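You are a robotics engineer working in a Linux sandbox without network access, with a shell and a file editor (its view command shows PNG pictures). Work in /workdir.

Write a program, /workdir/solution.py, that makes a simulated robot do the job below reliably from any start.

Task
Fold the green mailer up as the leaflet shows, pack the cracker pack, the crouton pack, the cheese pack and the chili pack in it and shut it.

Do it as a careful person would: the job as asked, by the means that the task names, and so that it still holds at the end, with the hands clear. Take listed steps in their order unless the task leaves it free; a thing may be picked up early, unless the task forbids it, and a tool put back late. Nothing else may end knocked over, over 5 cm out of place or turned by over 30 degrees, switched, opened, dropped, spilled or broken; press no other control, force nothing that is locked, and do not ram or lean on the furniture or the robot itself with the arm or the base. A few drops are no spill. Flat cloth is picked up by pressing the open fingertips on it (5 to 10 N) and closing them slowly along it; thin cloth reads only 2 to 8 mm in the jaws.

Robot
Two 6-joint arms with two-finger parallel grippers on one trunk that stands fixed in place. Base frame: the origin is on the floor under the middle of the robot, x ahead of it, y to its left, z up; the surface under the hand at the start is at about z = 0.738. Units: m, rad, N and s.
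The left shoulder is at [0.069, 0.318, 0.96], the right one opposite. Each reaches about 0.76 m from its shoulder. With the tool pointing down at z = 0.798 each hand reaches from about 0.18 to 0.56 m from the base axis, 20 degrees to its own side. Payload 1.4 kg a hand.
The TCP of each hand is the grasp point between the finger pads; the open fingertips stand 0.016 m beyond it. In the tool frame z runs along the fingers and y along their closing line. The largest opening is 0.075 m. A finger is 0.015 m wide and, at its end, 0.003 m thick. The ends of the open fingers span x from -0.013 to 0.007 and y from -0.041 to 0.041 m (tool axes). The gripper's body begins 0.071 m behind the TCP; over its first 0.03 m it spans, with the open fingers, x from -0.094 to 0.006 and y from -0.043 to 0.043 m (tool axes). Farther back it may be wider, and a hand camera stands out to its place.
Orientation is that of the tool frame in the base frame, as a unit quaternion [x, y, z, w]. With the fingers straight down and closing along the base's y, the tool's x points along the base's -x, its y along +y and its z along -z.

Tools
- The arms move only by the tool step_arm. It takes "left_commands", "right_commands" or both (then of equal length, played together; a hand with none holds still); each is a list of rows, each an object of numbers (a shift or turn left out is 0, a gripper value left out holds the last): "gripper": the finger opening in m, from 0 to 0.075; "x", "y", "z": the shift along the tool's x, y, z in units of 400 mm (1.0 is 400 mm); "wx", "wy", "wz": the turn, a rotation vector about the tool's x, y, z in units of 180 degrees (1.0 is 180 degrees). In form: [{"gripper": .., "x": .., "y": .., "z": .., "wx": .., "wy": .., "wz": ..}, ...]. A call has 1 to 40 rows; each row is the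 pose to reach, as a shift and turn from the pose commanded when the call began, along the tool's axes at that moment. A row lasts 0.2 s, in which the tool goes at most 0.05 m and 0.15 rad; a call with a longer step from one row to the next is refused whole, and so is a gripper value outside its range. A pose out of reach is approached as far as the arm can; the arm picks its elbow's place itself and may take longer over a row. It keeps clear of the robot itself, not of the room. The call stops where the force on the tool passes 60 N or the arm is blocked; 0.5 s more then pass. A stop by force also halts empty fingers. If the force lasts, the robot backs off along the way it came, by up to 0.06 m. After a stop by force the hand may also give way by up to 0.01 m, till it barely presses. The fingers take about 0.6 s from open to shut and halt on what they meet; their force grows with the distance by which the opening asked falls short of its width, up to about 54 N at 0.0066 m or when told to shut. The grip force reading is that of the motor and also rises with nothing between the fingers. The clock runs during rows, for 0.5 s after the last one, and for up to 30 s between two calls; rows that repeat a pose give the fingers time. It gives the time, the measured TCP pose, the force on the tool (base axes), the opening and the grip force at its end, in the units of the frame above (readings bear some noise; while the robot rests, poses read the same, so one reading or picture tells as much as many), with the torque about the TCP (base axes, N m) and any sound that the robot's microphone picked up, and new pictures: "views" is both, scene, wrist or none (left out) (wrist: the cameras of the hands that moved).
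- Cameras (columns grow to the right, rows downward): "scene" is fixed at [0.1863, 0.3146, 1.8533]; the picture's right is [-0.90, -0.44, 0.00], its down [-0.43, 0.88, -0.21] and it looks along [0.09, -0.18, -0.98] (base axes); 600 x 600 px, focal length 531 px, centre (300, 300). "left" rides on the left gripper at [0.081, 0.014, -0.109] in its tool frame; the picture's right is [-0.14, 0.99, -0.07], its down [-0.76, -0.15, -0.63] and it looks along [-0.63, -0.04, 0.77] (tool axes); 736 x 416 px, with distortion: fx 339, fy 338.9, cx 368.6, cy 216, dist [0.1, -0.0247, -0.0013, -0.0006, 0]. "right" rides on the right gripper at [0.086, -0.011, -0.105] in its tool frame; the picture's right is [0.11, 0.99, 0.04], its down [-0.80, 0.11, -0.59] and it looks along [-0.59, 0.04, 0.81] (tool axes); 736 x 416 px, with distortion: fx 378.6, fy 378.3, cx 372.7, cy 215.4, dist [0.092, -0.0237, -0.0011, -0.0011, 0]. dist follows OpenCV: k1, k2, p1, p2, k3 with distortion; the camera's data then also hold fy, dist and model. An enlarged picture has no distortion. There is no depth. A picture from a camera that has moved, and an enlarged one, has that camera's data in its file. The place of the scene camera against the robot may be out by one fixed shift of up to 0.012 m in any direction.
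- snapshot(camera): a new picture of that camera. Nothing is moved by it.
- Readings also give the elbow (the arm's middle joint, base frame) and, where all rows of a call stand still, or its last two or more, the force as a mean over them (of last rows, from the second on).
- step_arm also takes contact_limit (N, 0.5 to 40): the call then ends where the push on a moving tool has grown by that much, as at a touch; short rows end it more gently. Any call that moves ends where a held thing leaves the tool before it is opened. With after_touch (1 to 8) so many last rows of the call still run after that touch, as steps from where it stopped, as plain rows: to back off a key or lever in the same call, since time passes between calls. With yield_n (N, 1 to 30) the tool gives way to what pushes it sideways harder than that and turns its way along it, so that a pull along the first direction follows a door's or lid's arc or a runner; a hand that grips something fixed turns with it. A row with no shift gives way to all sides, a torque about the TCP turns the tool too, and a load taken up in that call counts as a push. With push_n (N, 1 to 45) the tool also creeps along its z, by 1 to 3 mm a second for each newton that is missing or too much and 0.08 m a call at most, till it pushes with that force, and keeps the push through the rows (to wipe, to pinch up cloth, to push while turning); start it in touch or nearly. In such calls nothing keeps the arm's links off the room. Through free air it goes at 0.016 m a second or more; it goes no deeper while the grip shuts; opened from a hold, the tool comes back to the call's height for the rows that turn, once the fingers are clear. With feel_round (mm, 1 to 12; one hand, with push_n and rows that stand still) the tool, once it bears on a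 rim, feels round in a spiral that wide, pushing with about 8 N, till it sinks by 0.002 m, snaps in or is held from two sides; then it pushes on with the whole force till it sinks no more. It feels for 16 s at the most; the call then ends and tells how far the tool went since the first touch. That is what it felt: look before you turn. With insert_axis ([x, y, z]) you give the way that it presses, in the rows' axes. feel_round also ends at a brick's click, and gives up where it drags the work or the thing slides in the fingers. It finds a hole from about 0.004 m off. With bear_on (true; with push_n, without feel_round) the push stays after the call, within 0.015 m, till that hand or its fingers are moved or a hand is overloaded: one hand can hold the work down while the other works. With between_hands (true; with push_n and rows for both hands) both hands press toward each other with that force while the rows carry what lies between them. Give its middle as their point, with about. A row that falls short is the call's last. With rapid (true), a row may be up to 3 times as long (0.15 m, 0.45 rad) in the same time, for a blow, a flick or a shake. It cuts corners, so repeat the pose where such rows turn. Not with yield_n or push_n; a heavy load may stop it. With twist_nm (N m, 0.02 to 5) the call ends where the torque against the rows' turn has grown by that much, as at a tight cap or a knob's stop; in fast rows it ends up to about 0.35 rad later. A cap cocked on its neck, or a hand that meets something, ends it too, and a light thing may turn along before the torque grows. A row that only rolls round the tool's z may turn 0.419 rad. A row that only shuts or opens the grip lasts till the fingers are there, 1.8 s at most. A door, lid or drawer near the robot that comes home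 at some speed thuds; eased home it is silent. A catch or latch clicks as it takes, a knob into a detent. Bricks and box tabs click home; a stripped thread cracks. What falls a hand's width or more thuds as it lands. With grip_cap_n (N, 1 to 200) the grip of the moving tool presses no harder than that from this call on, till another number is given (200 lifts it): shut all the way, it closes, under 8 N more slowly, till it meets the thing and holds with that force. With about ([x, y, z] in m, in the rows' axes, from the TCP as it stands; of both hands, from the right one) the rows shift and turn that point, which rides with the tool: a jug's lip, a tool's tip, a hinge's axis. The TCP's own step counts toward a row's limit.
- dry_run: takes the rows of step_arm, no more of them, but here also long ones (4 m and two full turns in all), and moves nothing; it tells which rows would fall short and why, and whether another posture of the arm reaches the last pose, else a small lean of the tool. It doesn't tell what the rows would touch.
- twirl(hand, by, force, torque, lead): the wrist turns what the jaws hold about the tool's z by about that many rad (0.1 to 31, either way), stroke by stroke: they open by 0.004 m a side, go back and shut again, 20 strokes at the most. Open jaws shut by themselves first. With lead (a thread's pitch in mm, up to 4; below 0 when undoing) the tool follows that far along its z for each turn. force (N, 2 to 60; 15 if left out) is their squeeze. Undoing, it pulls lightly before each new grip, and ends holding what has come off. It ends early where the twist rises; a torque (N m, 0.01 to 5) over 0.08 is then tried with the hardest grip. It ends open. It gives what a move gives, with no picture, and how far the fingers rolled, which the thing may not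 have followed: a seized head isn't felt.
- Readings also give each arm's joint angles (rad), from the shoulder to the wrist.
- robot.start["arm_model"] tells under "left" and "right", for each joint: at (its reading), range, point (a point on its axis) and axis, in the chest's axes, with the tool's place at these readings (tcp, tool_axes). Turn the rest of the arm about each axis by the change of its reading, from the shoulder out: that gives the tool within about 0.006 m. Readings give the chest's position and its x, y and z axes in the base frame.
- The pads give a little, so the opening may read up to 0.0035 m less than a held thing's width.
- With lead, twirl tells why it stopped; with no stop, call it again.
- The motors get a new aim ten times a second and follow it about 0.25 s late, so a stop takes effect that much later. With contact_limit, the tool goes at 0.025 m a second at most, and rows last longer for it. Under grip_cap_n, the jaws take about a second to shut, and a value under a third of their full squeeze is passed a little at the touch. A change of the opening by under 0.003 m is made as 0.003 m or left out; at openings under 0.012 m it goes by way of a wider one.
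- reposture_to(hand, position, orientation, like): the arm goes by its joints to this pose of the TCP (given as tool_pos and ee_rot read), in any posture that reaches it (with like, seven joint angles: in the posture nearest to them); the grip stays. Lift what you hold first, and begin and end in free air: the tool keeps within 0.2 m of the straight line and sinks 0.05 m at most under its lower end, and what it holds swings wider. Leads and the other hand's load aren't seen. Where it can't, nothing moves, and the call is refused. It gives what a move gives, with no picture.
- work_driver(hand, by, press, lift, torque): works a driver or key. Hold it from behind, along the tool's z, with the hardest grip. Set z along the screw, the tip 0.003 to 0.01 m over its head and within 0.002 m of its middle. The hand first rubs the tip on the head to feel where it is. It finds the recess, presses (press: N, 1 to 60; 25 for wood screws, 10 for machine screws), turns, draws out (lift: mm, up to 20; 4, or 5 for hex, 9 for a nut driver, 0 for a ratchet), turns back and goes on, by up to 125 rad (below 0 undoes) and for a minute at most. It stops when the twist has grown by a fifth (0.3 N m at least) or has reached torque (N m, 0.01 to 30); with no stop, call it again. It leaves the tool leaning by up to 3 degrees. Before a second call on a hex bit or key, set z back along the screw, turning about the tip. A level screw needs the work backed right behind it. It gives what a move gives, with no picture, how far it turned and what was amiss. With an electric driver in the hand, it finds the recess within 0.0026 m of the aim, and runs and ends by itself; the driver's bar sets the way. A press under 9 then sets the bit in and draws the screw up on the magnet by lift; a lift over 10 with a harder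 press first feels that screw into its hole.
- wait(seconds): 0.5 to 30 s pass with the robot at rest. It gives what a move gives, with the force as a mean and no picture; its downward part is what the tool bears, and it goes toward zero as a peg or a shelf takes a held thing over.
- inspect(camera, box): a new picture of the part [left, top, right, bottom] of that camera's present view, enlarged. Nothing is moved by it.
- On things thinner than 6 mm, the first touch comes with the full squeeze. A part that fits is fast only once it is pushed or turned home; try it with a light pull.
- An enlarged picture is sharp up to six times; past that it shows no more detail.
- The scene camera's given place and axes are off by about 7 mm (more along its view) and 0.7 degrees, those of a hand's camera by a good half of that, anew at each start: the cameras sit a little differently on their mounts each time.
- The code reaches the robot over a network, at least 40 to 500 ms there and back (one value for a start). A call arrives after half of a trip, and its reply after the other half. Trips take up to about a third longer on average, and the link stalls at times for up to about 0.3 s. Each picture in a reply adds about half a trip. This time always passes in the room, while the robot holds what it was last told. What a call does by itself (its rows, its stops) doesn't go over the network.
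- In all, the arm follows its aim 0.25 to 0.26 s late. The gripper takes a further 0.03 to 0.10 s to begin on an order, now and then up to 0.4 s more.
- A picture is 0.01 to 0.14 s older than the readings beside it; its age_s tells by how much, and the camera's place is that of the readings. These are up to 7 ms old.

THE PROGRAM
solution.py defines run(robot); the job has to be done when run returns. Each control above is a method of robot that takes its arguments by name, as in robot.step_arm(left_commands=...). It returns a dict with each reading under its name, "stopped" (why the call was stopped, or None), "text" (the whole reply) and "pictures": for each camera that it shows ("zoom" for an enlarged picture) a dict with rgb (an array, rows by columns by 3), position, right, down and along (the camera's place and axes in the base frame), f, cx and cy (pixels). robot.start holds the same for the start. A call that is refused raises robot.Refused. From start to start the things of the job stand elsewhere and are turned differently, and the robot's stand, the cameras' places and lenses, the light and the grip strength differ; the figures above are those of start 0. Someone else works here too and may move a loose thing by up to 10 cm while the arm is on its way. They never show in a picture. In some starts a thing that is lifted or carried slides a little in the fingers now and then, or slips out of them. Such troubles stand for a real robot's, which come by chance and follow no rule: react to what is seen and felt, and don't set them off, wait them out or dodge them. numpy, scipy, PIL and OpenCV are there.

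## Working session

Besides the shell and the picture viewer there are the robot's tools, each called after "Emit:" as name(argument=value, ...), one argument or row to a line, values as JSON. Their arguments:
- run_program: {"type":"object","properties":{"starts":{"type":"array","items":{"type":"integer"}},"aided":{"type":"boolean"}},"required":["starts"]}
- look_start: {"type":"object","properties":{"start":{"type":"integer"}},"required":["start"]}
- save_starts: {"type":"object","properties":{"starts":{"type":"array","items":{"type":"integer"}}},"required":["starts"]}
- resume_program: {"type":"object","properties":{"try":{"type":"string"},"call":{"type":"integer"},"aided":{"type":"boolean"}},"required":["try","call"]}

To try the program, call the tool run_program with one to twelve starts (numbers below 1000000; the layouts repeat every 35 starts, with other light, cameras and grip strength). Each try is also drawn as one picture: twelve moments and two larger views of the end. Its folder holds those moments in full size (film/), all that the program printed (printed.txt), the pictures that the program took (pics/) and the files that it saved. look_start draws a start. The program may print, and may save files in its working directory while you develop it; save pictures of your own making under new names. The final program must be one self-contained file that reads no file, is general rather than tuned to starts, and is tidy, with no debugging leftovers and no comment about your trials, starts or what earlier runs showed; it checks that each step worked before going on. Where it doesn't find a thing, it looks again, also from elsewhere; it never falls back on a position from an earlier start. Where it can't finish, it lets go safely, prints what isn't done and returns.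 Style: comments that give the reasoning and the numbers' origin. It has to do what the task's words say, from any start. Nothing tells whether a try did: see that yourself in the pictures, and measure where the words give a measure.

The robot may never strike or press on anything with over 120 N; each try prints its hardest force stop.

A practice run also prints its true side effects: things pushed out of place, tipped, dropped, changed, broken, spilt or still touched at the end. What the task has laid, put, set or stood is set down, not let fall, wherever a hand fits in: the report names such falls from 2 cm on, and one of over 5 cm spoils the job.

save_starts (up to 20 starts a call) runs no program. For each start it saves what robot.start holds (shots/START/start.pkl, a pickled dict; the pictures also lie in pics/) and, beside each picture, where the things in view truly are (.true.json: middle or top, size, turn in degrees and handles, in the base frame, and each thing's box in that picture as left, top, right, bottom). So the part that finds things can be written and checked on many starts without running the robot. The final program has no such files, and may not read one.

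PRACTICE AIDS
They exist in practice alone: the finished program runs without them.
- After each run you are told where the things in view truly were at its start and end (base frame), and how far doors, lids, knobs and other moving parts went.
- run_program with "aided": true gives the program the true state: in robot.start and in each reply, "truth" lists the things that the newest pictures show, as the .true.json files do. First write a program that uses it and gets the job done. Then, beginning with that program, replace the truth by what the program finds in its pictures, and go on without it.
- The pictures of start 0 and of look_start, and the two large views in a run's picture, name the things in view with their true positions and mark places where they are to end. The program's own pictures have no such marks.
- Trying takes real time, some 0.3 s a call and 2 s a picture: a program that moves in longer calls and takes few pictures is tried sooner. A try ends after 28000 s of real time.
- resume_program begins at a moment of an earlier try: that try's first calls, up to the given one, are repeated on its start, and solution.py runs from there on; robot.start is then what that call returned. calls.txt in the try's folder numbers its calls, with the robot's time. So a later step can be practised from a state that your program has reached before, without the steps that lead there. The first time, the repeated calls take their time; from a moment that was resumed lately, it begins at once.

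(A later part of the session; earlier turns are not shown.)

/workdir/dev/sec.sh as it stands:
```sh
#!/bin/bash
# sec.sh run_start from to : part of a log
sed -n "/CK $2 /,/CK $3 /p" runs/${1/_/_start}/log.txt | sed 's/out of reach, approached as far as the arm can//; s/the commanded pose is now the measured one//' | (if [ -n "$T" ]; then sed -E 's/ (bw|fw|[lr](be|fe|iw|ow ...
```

```bash
cd /workdir && cat dev/drylib.py; cat dev/mont.py dev/lk.py; ls dev tmp | head -120
```

```text
from scipy.spatial import cKDTree
np.set_printoptions(precision=0,suppress=True,linewidth=200)
def cyl(a,b,r,n=10):
    d=(b-a)/np.linalg.norm(b-a);u=np.cross(d,[.3,.5,.8]);u/=np.linalg.norm(u);v=np.cross(d,u)
    return np.array([p+r*(u*np.cos(t)+v*np.sin(t)) for p in np.linspace(a,b,int(np.linalg.norm(b-a)/12)+2) for t in np.arange(n)*2*np.pi/n])
def body(arm,q,g):
    tip,R,_=arm.chain(q);P={}
    f=[]
    for z in np.arange(0,88,4.):
        x0=np.interp(z,[0,54,68,88],[-5,-55,-93,-93]);t=np.interp(z,[0,27,70],[2.5,6,23])
        f+=[(x,s*(g/2+y),-z) for x in np.linspace(x0,6,int((6-x0)/6)+2) for y in(0,t) for s in(-1,1)]
    f=np.array(f);P['tip']=tip+f[f[:,2]>-25]@R.T;P['finger']=tip+f[f[:,2]<=-25]@R.T
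    P['rail']=tip+np.array([(x,y,z) for x in np.linspace(-97,6,12) for y in np.linspace(-43,43,10) for z in(-87,-104)])@R.T
    w=tip-R@WRIST_TO_TIP;c=tip+R@CAMERA
    P['cam']=np.r_[cyl(c-R[:,0]*15,c+R[:,0]*15,20),cyl(c-R[:,0]*100,c,6,4)]
    A=turn([0,0,q[0]]);W=A@turn([0,sum(q[1:4]),0]);j=w-W[:,2]*WRIST_LINK;a=q[1]+q[2];e=j-245*(A[:,0]*np.sin(a)+UP*np.cos(a))
    P['wrist']=np.r_[cyl(w+R[:,2]*80,w-R[:,2]*30,29),cyl(w,w-W[:,0]*80,32),cyl(w,j,33),cyl(j-W[:,1]*38,j+W[:,1]*38,32)];P['arm']=cyl(j,e,40)
    return P
def cloud(m):
    G=np.argwhere(PANEL_MAP[::2,::2]>=0)[:,::-1]*2.-350;G=np.c_[G,0*G[:,0]];L=panel_at(G);F=list(zip(*m.frames()))
    return np.array([F[l][0]@p+F[l][1] for p,l in zip(G,L)]),L
def say(*a,last=[0]):
    if a!=last[0]: print(*a)
    last[0]=a
class Fake:
    Refused=KeyError
    start={h+k:v for h,y in(('left',.3),('right',-.3)) for k,v in(('_tool_pos',[.3,y,.96]),('_ee_rot',[0,1,0,0]),('_width',.075))}
class DryRig(Rig):
    quiet=False;worst=9
    def anchor(s,side): pass
    def wait(s,t): pass
    def move(s,paths,**o):
        C,L=cloud(job.mailer);T=cKDTree(C);near={};mg=9;aa=(999,)
        for i in range(max(map(len,paths.values()))):
            pairs=[(s.arms[k],p[min(i,len(p)-1)]) for k,p in paths.items()];n=min(max(a.rows_to(x) for a,x in pairs),5)
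            for a,x in pairs:
                if a.margin(x)<mg: mg=a.margin(x);q=a.command(x);mj=(a.name[0],i,int(np.minimum(q-JOINT_LOW,JOINT_HIGH-q).argmin()))
            for k in range(1,n+1 if not s.quiet else 0):
                for a,x in pairs:
                    p,R=a.between(x,k/n);a.qc=a.solve(p+R@TCP_TO_TIP,R);keep=a.aim;cc=p+R@(TCP_TO_TIP+CAMERA)
                    if cc[0]<205 and 760<cc[2]<890: near[a.name[0]+' BODY']=min(near.get(a.name[0]+' BODY',(99,)),(round(cc[0]-190),i))
                    a.aim=replace(keep,force=0*UP);p,R=a.between(replace(x,force=0*UP),k/n);a.aim=keep;a.qa=a.solve(p+R@TCP_TO_TIP,R)
                    for part,P in body(a,a.solve(p+R@TCP_TO_TIP,R),x.grip).items():
                        if part=='tip' and not x.swing: continue
                        d,j=T.query(P,distance_upper_bound=15);c=[(d.min(),list(PANELS)[L[j[d.argmin()]]])] if d.min()<15 else []
                        c+=[((P[:,2]-job.mailer['z']).min(),'table'),(np.max([P[:,0]-160,P[:,2]-890,840-P[:,2]],0).min(),'chest')]
                        for dd,w in c:
                            if dd<12: key=a.name[0]+' '+part+'~'+w;near[key]=min(near.get(key,(99,)),(round(dd),i))
                for w,off in(('qc',15),('qa',0)):
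                    B=[np.concatenate([P for n_,P in body(a,getattr(a,w,a.read),a.aim.grip).items() if w=='qa' or n_ in('wrist','arm')]) for a in s.arms.values()]
                    aa=min(aa,(round(min(200,cKDTree(B[0]).query(B[1],distance_upper_bound=70)[0].min()))-off,i,w))
            for a,x in pairs: a.aim=replace(x,swing=False);a.read=a.command(replace(x,force=0*UP));a.width=max(x.grip,job.fakew)
        s.worst=min(s.worst,mg);f=sys._getframe(1);f=f.f_back if f.f_code.co_name in('go','braced') else f
        if mg<.08 or near or aa[0]<30: say('  ',f.f_code.co_name,('MARGIN %.2f %s'%(mg,mj))*int(mg<.08),('ARMS %d@%d %s'%aa)*int(aa[0]<30) if not s.quiet else '','; '.join('%s %d@%d'%(k,*v) for k,v in near.items()))
        return True
import sys,glob,cv2,numpy as np
# usage: mont.py run pattern cols size [slice]
run=sorted(glob.glob('runs/*'))[-1] if sys.argv[1]=='-' else glob.glob('runs/'+sys.argv[1]+'*')[0]
f=sorted(glob.glob(run+'/'+sys.argv[2]));cols=int(sys.argv[3]);s=int(sys.argv[4])
if len(sys.argv)>5: f=eval('f['+sys.argv[5]+']') if ':' in sys.argv[5] else [f[int(i)] for i in sys.argv[5].split(',')]
ims=[]
for x in f:
    im=cv2.imread(x);im=cv2.resize(im,(s,int(s*im.shape[0]/im.shape[1])),interpolation=cv2.INTER_AREA)
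    cv2.putText(im,x.split('/')[-1][:-4],(3,14),0,.5,(0,0,0),3);cv2.putText(im,x.split('/')[-1][:-4],(3,14),0,.5,(0,255,255),1);ims.append(im)
H=max(i.shape[0] for i in ims);ims=[np.pad(i,((0,H-i.shape[0]),(0,0),(0,0))) for i in ims]
while len(ims)%cols: ims.append(0*ims[0])
cv2.imwrite('tmp/z.png',np.vstack([np.hstack(ims[i:i+cols]) for i in range(0,len(ims),cols)]));print(run,len(f))
import glob,pickle,zlib,sys,time
exec(''.join(open(f).read() for f in sorted(glob.glob('src/*.py'))))
np.set_printoptions(precision=2,suppress=True,linewidth=200)
def load(f):
    d=pickle.loads(zlib.decompress(open(f,'rb').read()));V=[]
    for v in d['views']:
        x=View.__new__(View);vars(x).update(v);x.mask=np.float32(x.mask);x.known=np.float32(x.known);x.free=np.float32(x.free);x.rgb=cv2.imdecode(x.rgb,1);x.sort_pixels();V.append(x)
    return d,V
dev:
base0.py
build.py
dry.py
dry2.py
dry_steps.py
drylib.py
e1.py
e2.py
e3.py
e4.py
e5.py
e6.py
ed.py
f1.py
f2.py
f3.py
full.py
g1.py
g2.py
g3.py
g4.py
g5.py
g6.py
g7.py
g8.py
geom.py
h1.py
h2.py
h3.py
h4.py
h5.py
hook.py
kin0.py
lg.sh
lk.py
mont.py
sec.sh

tmp:
batch.pkl
c.py
col.py
fit.py
g.py
geo.py
m.png
m0.png
m12.png
m6.png
pnp.py
r.png
rect.py
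rect2.py
src_060
t1.py
t2.py
t3.py
t4.py
t5.py
t6.py
t7.py
t8.py
t9.py
z.png
```

```bash
cd /workdir && for s in 8 3 0; do echo == $s; bash dev/sec.sh 061_$s laid fw | head -70; done
```

```text
== 8
CK laid #161 t=289 est(378.6 2.3 -89.5) d(-1.6 0.7 -2.7 0.5) tilt0 
 #165 hold_down:6 r tip[23 25 -8] off[5 -5 -11] w0 F[-0.7 0.3 -32.2] d(-2 -2 0) 
LOOK 0.1s #167 t=302 est(377.6 2.6 -89.7) d(-0.6 1.4 -2.7 0.7) tilt0 
 #171 prise:14 l tip[-26 -98 2] off[-1 -1 -2] w74 F[0.1 0.2 -2.6] d(-1 -1 1) 
   > 172 stopped in row 24 (left hand): the arm was blocked (arm near the other arm); 
 #174 prise:15 l tip[-29 -92 10] off[0 0 0] w74 F[0. -0.1 -0.2] d(-1 -3 1) 
LOOK 0.2s #177 t=319 est(376.6 4.4 -89.3) d(-1.6 -0.4 -2.7 0.3) tilt0 
 #181 prise:14 l tip[-27 -99 2] off[-2 -2 -1] w74 F[0.1 -0.1 -0.8] d(0 -2 0) 
 #183 prise:15 l tip[-30 -70 46] off[-5 -3 -5] w74 F[0.5 -0.1 1.9] d(0 5 -3) TILT3 bw=2
LOOK 0.3s #186 t=338 est(383.8 3.7 -92.3) d(-2.8 0.3 -1.7 0.3) tilt3 fw=0/6 bw=3/0 
 #190 prise:14 l tip[-26 -98 2] off[-1 -1 -2] w74 F[0. -0.2 -0.5] d(-0 -3 0) TILT1 
 #191 prise:15 l tip[-34 -76 37] off[-9 -9 -7] w75 F[0.9 0.6 3.5] d(-2 7 -3) TILT9 bw=8 fw=5
LOOK 0.3s #194 t=357 est(393.3 4.2 -95.8) d(-7.3 1.8 -0.7 0.8) tilt5 fw=1/7 bw=3/0 l=2/0 
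 #198 prise:14 l tip[-25 -96 2] off[0 0 -2] w74 F[0. -0.1 -2.2] d(0 -8 1) TILT1 
 #200 prise:15 l tip[-33 -81 35] off[-8 -14 -9] w75 F[0.6 1.6 1.4] d(-3 1 -2) TILT9 bw=8 fw=6
LOOK 0.2s #203 t=376 est(394.2 4.1 -98.1) d(-6.2 2.9 -0.7 1.1) tilt5 fw=1/9 bw=3/0 l=2/0 
 #208 prise:14 l tip[-24 -96 3] off[1 -1 -2] w74 F[-0.2 -0. -2.7] d(-1 -7 1) TILT1 bw=-1 fw=-1
 #210 prise:15 l tip[-29 -84 33] off[-4 -17 -9] w75 F[-0.1 1.9 1.4] d(-3 0 -2) TILT8 bw=8 fw=5
LOOK 0.3s #213 t=397 est(393.9 5.9 -101.0) d(-4.9 2.1 -0.7 1.0) tilt5 fw=1/9 bw=4/0 l=2/0 
 #217 prise:14 l tip[-24 -96 5] off[1 0 0] w74 F[-0.1 -0.2 -2.4] d(-1 -7 2) TILT2 fw=-2
 #219 prise:15 l tip[-26 -67 36] off[-1 0 -5] w74 F[0.2 -0.7 2.4] d(-1 -20 2) TILT1 
LOOK 0.2s #222 t=417 est(376.8 11.2 -99.7) d(-1.8 -0.2 -2.7 0.7) tilt1 fw=-0/2 
 #226 prise:14 l tip[-26 -99 2] off[-1 -3 -2] w74 F[-0.1 0.3 -2.3] d(0 -2 1) TILT1 
 #228 prise:15 l tip[-28 -71 42] off[-3 -4 -7] w74 F[0.4 -0.1 2.6] d(3 11 -3) TILT3 bw=2
LOOK 0.2s #231 t=438 est(388.5 6.4 -103.2) d(-2.5 0.6 -2.7 0.2) tilt3 fw=0/5 bw=2/0 
 #236 prise:14 l tip[-26 -97 2] off[-1 -1 -2] w74 F[0.1 -0.3 -1.1] d(0 -5 1) TILT2 bw=2
 #238 prise:15 l tip[-27 -67 43] off[-2 0 -3] w74 F[0.3 -0.1 1.2] d(-2 7 -2) 
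LOOK 0.3s #241 t=459 est(396.8 7.1 -106.0) d(-1.8 -0.1 -2.7 1.0) tilt0 
 #245 prise:14 l tip[-26 -99 2] off[-1 -2 -2] w74 F[0.1 0.1 -1.7] d(1 -2 1) 
 #247 prise:15 l tip[-26 -68 48] off[-1 -1 -3] w74 F[0.2 0. 1. ] d(3 4 1) 
LOOK 0.3s #250 t=480 est(401.4 3.7 -105.4) d(-1.4 -0.7 -2.7 0.4) tilt0 
 #255 prise:14 l tip[-25 -98 2] off[0 -2 -1] w74 F[-0.1 0.1 -2.1] d(1 -1 0) 
 #257 prise:15 l tip[-23 -68 49] off[2 -1 -2] w74 F[-0.4 0.3 -1. ] d(4 -0 1) 
LOOK 0.2s #260 t=502 est(401.3 -0.3 -104.9) d(-1.3 0.3 -2.7 -0.1) tilt0 
TROUBLE the front wall won't stay folded
real 543 cpu 32
== 3
CK laid #146 t=270 est(426.5 0.3 -91.1) d(8.5 -1.3 -3.2 -0.9) tilt0 
 #150 hold_down:6 r tip[23 26 -10] off[5 -4 -13] w0 F[-0.5 0.2 -31. ] d(1 9 -1) 
LOOK 0.1s #152 t=284 est(426.4 -0.2 -91.3) d(8.6 -0.8 -3.2 -0.7) tilt0 
 #158 prise:14 l tip[-26 -99 0] off[-1 -3 -3] w75 F[-0.1 -0.2 0.5] d(1 9 -1) 
   > 159 left hand : row 14 (row 14: the arm would meet the other arm; short by 0.005 m and 0
 #161 prise:15 l tip[-26 -86 1] off[-16 -56 -18] w75 F[0.4 8.7 -1.3] d(1 9 -1) 
LOOK 0.2s #164 t=303 est(426.5 0.3 -91.2) d(8.5 -1.3 -3.2 -0.8) tilt0 fw=1/2 
   > 165 left hand : row 7 (row 7: the arm would meet the other arm; short by 0.004 m and 0.0
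 #169 prise:14 l tip[-25 -98 1] off[0 -1 -3] w75 F[0.1 0.4 -2.7] d(1 8 -1) 
   > 170 left hand : row 6 (row 6: the arm would meet the other arm; short by 0.003 m and 0.0
 #172 prise:15 l tip[-23 -88 0] off[-5 -17 -3] w75 F[0.2 2.7 -0.5] d(1 8 -1) 
LOOK 0.2s #175 t=319 est(426.8 1.3 -91.1) d(8.2 -2.3 -3.2 -0.9) tilt0 fw=1/3 
   > 176 left hand : row 7 (row 7: the arm would meet the other arm; short by 0.01 m and 0.03
 #180 prise:14 l tip[-27 -99 0] off[-2 -2 -3] w75 F[0.2 0.2 -1.3] d(2 7 -1) 
   > 181 stopped in row 9 (left hand): the arm was blocked (hand on something outside); 
 #183 prise:15 l tip[-27 -93 1] off[0 0 0] w75 F[0. 0.2 -0.8] d(-2 6 -1) 
LOOK 0.2s #186 t=334 est(425.8 3.2 -91.1) d(7.2 -1.2 -3.2 -0.9) tilt0 fw=0/1 
 #190 prise:14 l tip[-27 -99 0] off[-2 -2 -3] w75 F[0.2 -0.1 -0.8] d(1 7 -1) 
 #192 prise:15 l tip[-29 -67 46] off[-4 0 -3] w75 F[0.4 -0.5 1. ] d(-0 14 -9) TILT1 bw=1
LOOK 0.2s #195 t=355 est(432.4 5.0 -99.3) d(6.6 -1.0 -3.2 -0.7) tilt1 fw=0/3 bw=1/0 
 #199 prise:14 l tip[-25 -98 3] off[0 -1 -1] w75 F[0.1 0.6 -3.6] d(-0 7 -1) TILT1 
 #201 prise:15 l tip[-26 -66 45] off[-1 1 -3] w75 F[0.3 -0. -0.4] d(-2 9 -9) 
LOOK 0.3s #204 t=377 est(433.5 6.9 -107.4) d(7.5 -1.9 -3.2 -0.6) tilt0 fw=0/1 
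 #208 prise:14 l tip[-26 -101 3] off[-1 -4 0] w75 F[0. 0.8 -2.8] d(-1 7 -1) 
 #210 prise:15 l tip[-27 -71 46] off[-2 -4 -4] w75 F[0.3 0.3 0.2] d(-2 9 -5) TILT2 bw=2
LOOK 0.3s #213 t=400 est(437.2 7.2 -111.7) d(5.8 -1.2 -2.2 -0.3) tilt2 fw=0/4 bw=2/0 
 #217 prise:14 l tip[-26 -100 3] off[-1 -3 -1] w75 F[0.1 0.6 -2.9] d(-3 6 -0) 
 #219 prise:15 l tip[-28 -68 44] off[-3 -1 -2] w75 F[0.5 0.1 0.3] d(-4 12 -10) TILT1 
LOOK 0.2s #222 t=422 est(443.6 8.5 -121.1) d(5.4 -0.5 -3.2 -0.9) tilt1 fw=1/2 
 #227 prise:14 l tip[-25 -99 3] off[0 -3 -1] w75 F[-0.1 0.9 -3.4] d(-2 5 -1) TILT1 
 #229 prise:15 l tip[-26 -70 43] off[-1 -3 -5] w75 F[0.3 -0.1 0.7] d(-5 9 -8) TILT2 bw=2
LOOK 0.3s #232 t=448 est(447.8 9.4 -128.3) d(6.2 -1.4 -3.2 -0.7) tilt2 fw=0/4 bw=2/0 
 #236 prise:14 l tip[-24 -100 3] off[1 -3 0] w75 F[-0.3 0.6 -2.9] d(-3 4 -1) TILT1 
 #238 prise:15 l tip[-25 -68 43] off[0 -1 -4] w75 F[0.4 -0.7 1.5] d(-9 4 -12) TILT1 
LOOK 0.3s #241 t=472 est(451.0 14.3 -139.7) d(6.0 -0.3 -2.2 -0.3) tilt1 fw=0/2 
 #245 prise:14 l tip[-23 -100 3] off[2 -4 0] w75 F[-0.5 0.7 -3.1] d(-4 4 -0) TILT1 
 #247 prise:15 l tip[-26 -68 44] off[-1 0 -5] w75 F[0.4 -0.2 0.5] d(-9 14 -12) TILT1 
LOOK 0.2s #250 t=498 est(460.0 12.1 -151.3) d(6.0 -2.1 -3.2 -0.7) tilt0 
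TROUBLE the front wall won't stay folded
real 571 cpu 30
== 0
CK laid #174 t=378 est(341.9 5.2 -89.1) d(-4.9 -0.2 -0.6 0.1) tilt0 
 #178 hold_down:6 r tip[22 25 -5] off[4 -5 -8] w0 F[-0.3 0.3 -32.6] d(-2 -6 0) 
LOOK 0.1s #180 t=394 est(342.2 5.7 -89.1) d(-6.2 1.3 -0.6 0.1) tilt0 
 #186 prise:14 l tip[-26 -97 4] off[-1 0 1] w75 F[0.1 0.1 -2.4] d(-1 -6 0) 
 #187 prise:15 l tip[-25 -67 50] off[0 0 -1] w75 F[0. -0.2 -0.4] d(-1 -5 0) fw=12
LOOK 0.2s #190 t=417 est(342.7 7.4 -89.7) d(-5.7 -0.4 -0.6 0.7) tilt0 fw=12/12 
   > 191 left hand : row 6 (row 6: the arm would meet the robot's body; short by 0.039 m and 
   > 193 left hand : row 3 (row 3: the arm would meet the robot's body; short by 0.009 m and 
   > 196 left hand : row 3 (row 3: the arm would meet the robot's body; short by 0.005 m and 
 #197 fold_over:15 l tip[-24 -135 17] off[-2 0 -1] w0 F[0.3 -0.1 -0. ] d(0 -6 1) fw=12
 #198 fold_over:23 l tip[-23 27 38] off[2 60 1] w0 F[0.3 0.8 -2. ] d(0 -6 1) fw=12
 #199 fold_over:23 l tip[-24 2 33] off[1 35 -4] w0 F[-0.1 -0.2 0.9] d(0 -6 1) fw=12
 #200 fold_over:23 l tip[-25 -20 35] off[0 14 -2] w0 F[0.1 -0.1 -0.1] d(0 -6 1) fw=12
 #201 fold_over:24 l tip[-23 -109 79] off[-1 0 -2] w0 F[-0. -0.1 1. ] d(0 -6 1) fw=12
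LOOK 0.2s #203 t=445 est(343.3 7.0 -89.6) d(-6.3 0.0 -0.6 0.6) tilt0 fw=12/12 
   > 204 left hand : row 6 (row 6: the arm would meet the robot's body; short by 0.037 m and 
   > 206 left hand : row 3 (row 3: the arm would meet the robot's body; short by 0.01 m and 0
   > 209 left hand : row 3 (row 3: the arm would meet the robot's body; short by 0.005 m and 
 #210 fold_over:15 l tip[-24 -136 17] off[-1 0 -2] w0 F[-0.3 -0.2 1.8] d(-0 -6 1) fw=12
 #211 fold_over:23 l tip[-24 27 37] off[1 60 0] w0 F[0.1 0.4 -0.7] d(-0 -6 1) fw=12
 #212 fold_over:23 l tip[-26 2 33] off[-1 35 -3] w0 F[0.2 -0.2 0.4] d(-0 -6 1) fw=12
 #213 fold_over:23 l tip[-26 -21 34] off[-1 13 -2] w0 F[0.3 -0.3 0.5] d(-0 -6 1) fw=12
 #214 fold_over:24 l tip[-22 -112 80] off[-1 -2 -1] w0 F[-0.2 0.2 1.3] d(-0 -6 1) fw=12
LOOK 0.2s #216 t=473 est(343.6 7.4 -89.7) d(-6.6 -0.4 -0.6 0.7) tilt0 fw=12/12 
   > 217 left hand : row 6 (row 6: the arm would meet the robot's body; short by 0.038 m and 
   > 219 left hand : row 3 (row 3: the arm would meet the robot's body; short by 0.009 m and 
   > 222 left hand : row 3 (row 3: the arm would meet the robot's body; short by 0.004 m and 
 #223 fold_over:15 l tip[-25 -136 16] off[-2 -1 -2] w0 F[0.1 0. 0.6] d(0 -7 1) fw=12
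 #224 fold_over:23 l tip[-24 26 36] off[1 60 0] w0 F[-0.1 0.2 -0.2] d(0 -7 1) fw=12
 #225 fold_over:23 l tip[-26 1 34] off[-1 34 -3] w0 F[0.3 0.1 -0.2] d(0 -7 1) fw=12
 #226 fold_over:23 l tip[-26 -20 35] off[-1 13 -1] w0 F[0.2 -0.1 0.1] d(0 -7 1) fw=12
 #227 fold_over:24 l tip[-22 -111 80] off[-1 -1 -1] w0 F[-0.4 0.1 1.6] d(0 -7 1) fw=12
LOOK 0.2s #229 t=501 est(343.7 6.8 -89.6) d(-6.7 0.2 -0.6 0.6) tilt0 fw=12/11 
 #232 prise:14 l tip[-25 -97 4] off[0 -1 0] w75 F[-0.1 0.2 -2.8] d(-0 -7 1) fw=12
 #233 prise:15 l tip[-26 -77 32] off[-1 -9 -7] w75 F[-0.3 1.4 2.6] d(-0 -7 1) fw=36
LOOK 0.2s #236 t=520 est(343.5 6.8 -89.5) d(-6.5 0.2 -0.6 0.5) tilt0 fw=16/16 
   > 237 left hand : row 6 (row 6: the arm would meet the robot's body; short by 0.036 m and 
   > 239 left hand : row 3 (row 3: the arm would meet the robot's body; short by 0.007 m and 
   > 242 left hand : row 3 (row 3: the arm would meet the robot's body; short by 0.003 m and 
 #243 fold_over:15 l tip[-25 -137 19] off[-2 -1 -3] w0 F[-0.1 -0.1 1.8] d(-0 -6 1) fw=16
 #244 fold_over:23 l tip[-23 25 36] off[2 59 0] w0 F[-0.1 0.5 -0.8] d(2 12 -1) fw=14
 #245 fold_over:23 l tip[-26 2 33] off[-1 35 -4] w0 F[0. -0.5 1.3] d(2 12 -1) fw=14
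 #246 fold_over:23 l tip[-26 -20 33] off[-1 13 -3] w0 F[-0.1 -0.5 1.7] d(2 12 -1) fw=14
 #247 fold_over:24 l tip[-23 -111 78] off[-2 -2 -1] w0 F[-0.2 0. 1.8] d(2 12 -1) fw=14
LOOK 0.3s #249 t=548 est(360.0 5.4 -91.6) d(-5.0 -0.4 -0.6 0.6) tilt0 fw=14/17 
   > 250 left hand : row 6 (row 6: the arm would meet the robot's body; short by 0.014 m and 
 #255 fold_over:15 l tip[-22 -28 41] off[3 6 4] w0 F[0.1 2.8 -5.4] d(1 -5 1) fw=135 lfe=-2 rfe=-2
 #256 fold_over:23 l tip[-22 -28 41] off[3 6 4] w0 F[-0. 2.4 -4.6] d(1 -5 1) fw=136 lfe=-2 rfe=-2
 #257 fold_over:23 l tip[-22 -28 41] off[3 6 4] w0 F[0.1 2.2 -4.7] d(1 -5 1) fw=136 lfe=-2 rfe=-2
 #258 fold_over:23 l tip[-22 -28 41] off[3 5 4] w0 F[0. 2. -4.4] d(1 -5 1) fw=136 lfe=-2 rfe=-2
 #259 fold_over:24 l tip[-23 -110 78] off[-2 -1 -1] w0 F[-0.1 0. 1. ] d(1 -5 1) fw=79 lfe=-1 rfe=-1
LOOK 0.3s #261 t=575 est(360.1 5.4 -91.6) d(-5.1 -0.4 -0.6 0.6) tilt0 fw=79/72 rfe=-1/0 
 #265 fold_over:15 l tip[-22 -34 36] off[3 -1 1] w0 F[-0.5 2.7 -2.2] d(1 -5 1) fw=135 lfe=-1 rfe=-1
 #266 fold_over:23 l tip[-22 -33 36] off[3 -1 0] w0 F[-0.5 3. -2.6] d(1 -5 1) fw=135 lfe=-2 rfe=-2
 #267 fold_over:23 l tip[-22 -33 36] off[3 -1 0] w0 F[-0.5 3.2 -2.8] d(1 -5 1) fw=135 lfe=-2 rfe=-2
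 #268 fold_over:23 l tip[-22 -33 36] off[3 -1 0] w0 F[-0.4 3.4 -3.5] d(1 -5 1) fw=135 lfe=-2 rfe=-2
 #269 fold_over:24 l tip[-22 -112 75] off[-1 -2 -4] w0 F[-0.4 0.1 2.6] d(1 -5 1) fw=80 lfe=-1 rfe=-1
LOOK 0.2s #271 t=598 est(360.2 4.0 -91.5) d(-5.2 1.0 -0.6 0.5) tilt0 fw=80/72 rfe=-1/0 
 #277 fold_over:15 l tip[-21 -32 37] off[4 0 2] w0 F[-0.9 2.6 -2.1] d(-1 -5 0) fw=135 lfe=-2 rfe=-2
 #278 fold_over:23 l tip[-21 -32 37] off[4 0 2] w0 F[-0.6 3.1 -3.6] d(-1 -5 0) fw=135 lfe=-2 rfe=-2
 #279 fold_over:23 l tip[-21 -32 37] off[4 0 2] w0 F[-0.3 3.5 -5.2] d(-1 -5 0) fw=135 lfe=-2 rfe=-2
 #280 fold_over:23 l tip[-21 -31 37] off[4 1 1] w0 F[-0.4 3.4 -4.4] d(-1 -5 0) fw=136 lfe=-3 rfe=-3
 #281 fold_over:24 l tip[-20 -110 78] off[1 -1 -2] w0 F[-0.4 0.1 1.1] d(-1 -5 0) fw=80 lfe=-1 rfe=-1
LOOK 0.3s #283 t=622 est(360.7 4.9 -91.4) d(-5.7 0.1 -0.6 0.4) tilt0 fw=80/72 rfe=-1/0 
 #286 fold_over:15 l tip[-22 -33 37] off[3 -1 1] w0 F[-0.5 2.7 -2.5] d(0 -6 0) fw=135 lfe=-1 rfe=-1
 #287 fold_over:23 l tip[-22 -33 37] off[3 -1 1] w0 F[-0.3 3.2 -4. ] d(0 -6 0) fw=135 lfe=-2 rfe=-2
 #288 fold_over:23 l tip[-22 -32 37] off[3 0 1] w0 F[-0.5 3.2 -3. ] d(0 -6 0) fw=136 lfe=-3 rfe=-3
 #289 fold_over:23 l tip[-22 -32 36] off[3 0 1] w0 F[-0.4 3.4 -3.5] d(0 -6 0) fw=136 lfe=-3 rfe=-3
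 #290 fold_over:24 l tip[-23 -110 78] off[-3 0 -1] w0 F[-0.1 -0.1 1.3] d(0 -6 0) fw=81 lfe=-1 rfe=-1
LOOK 0.2s #292 t=644 est(360.4 5.4 -91.6) d(-5.4 -0.4 -0.6 0.6) tilt0 fw=81/72 rfe=-1/0 
```

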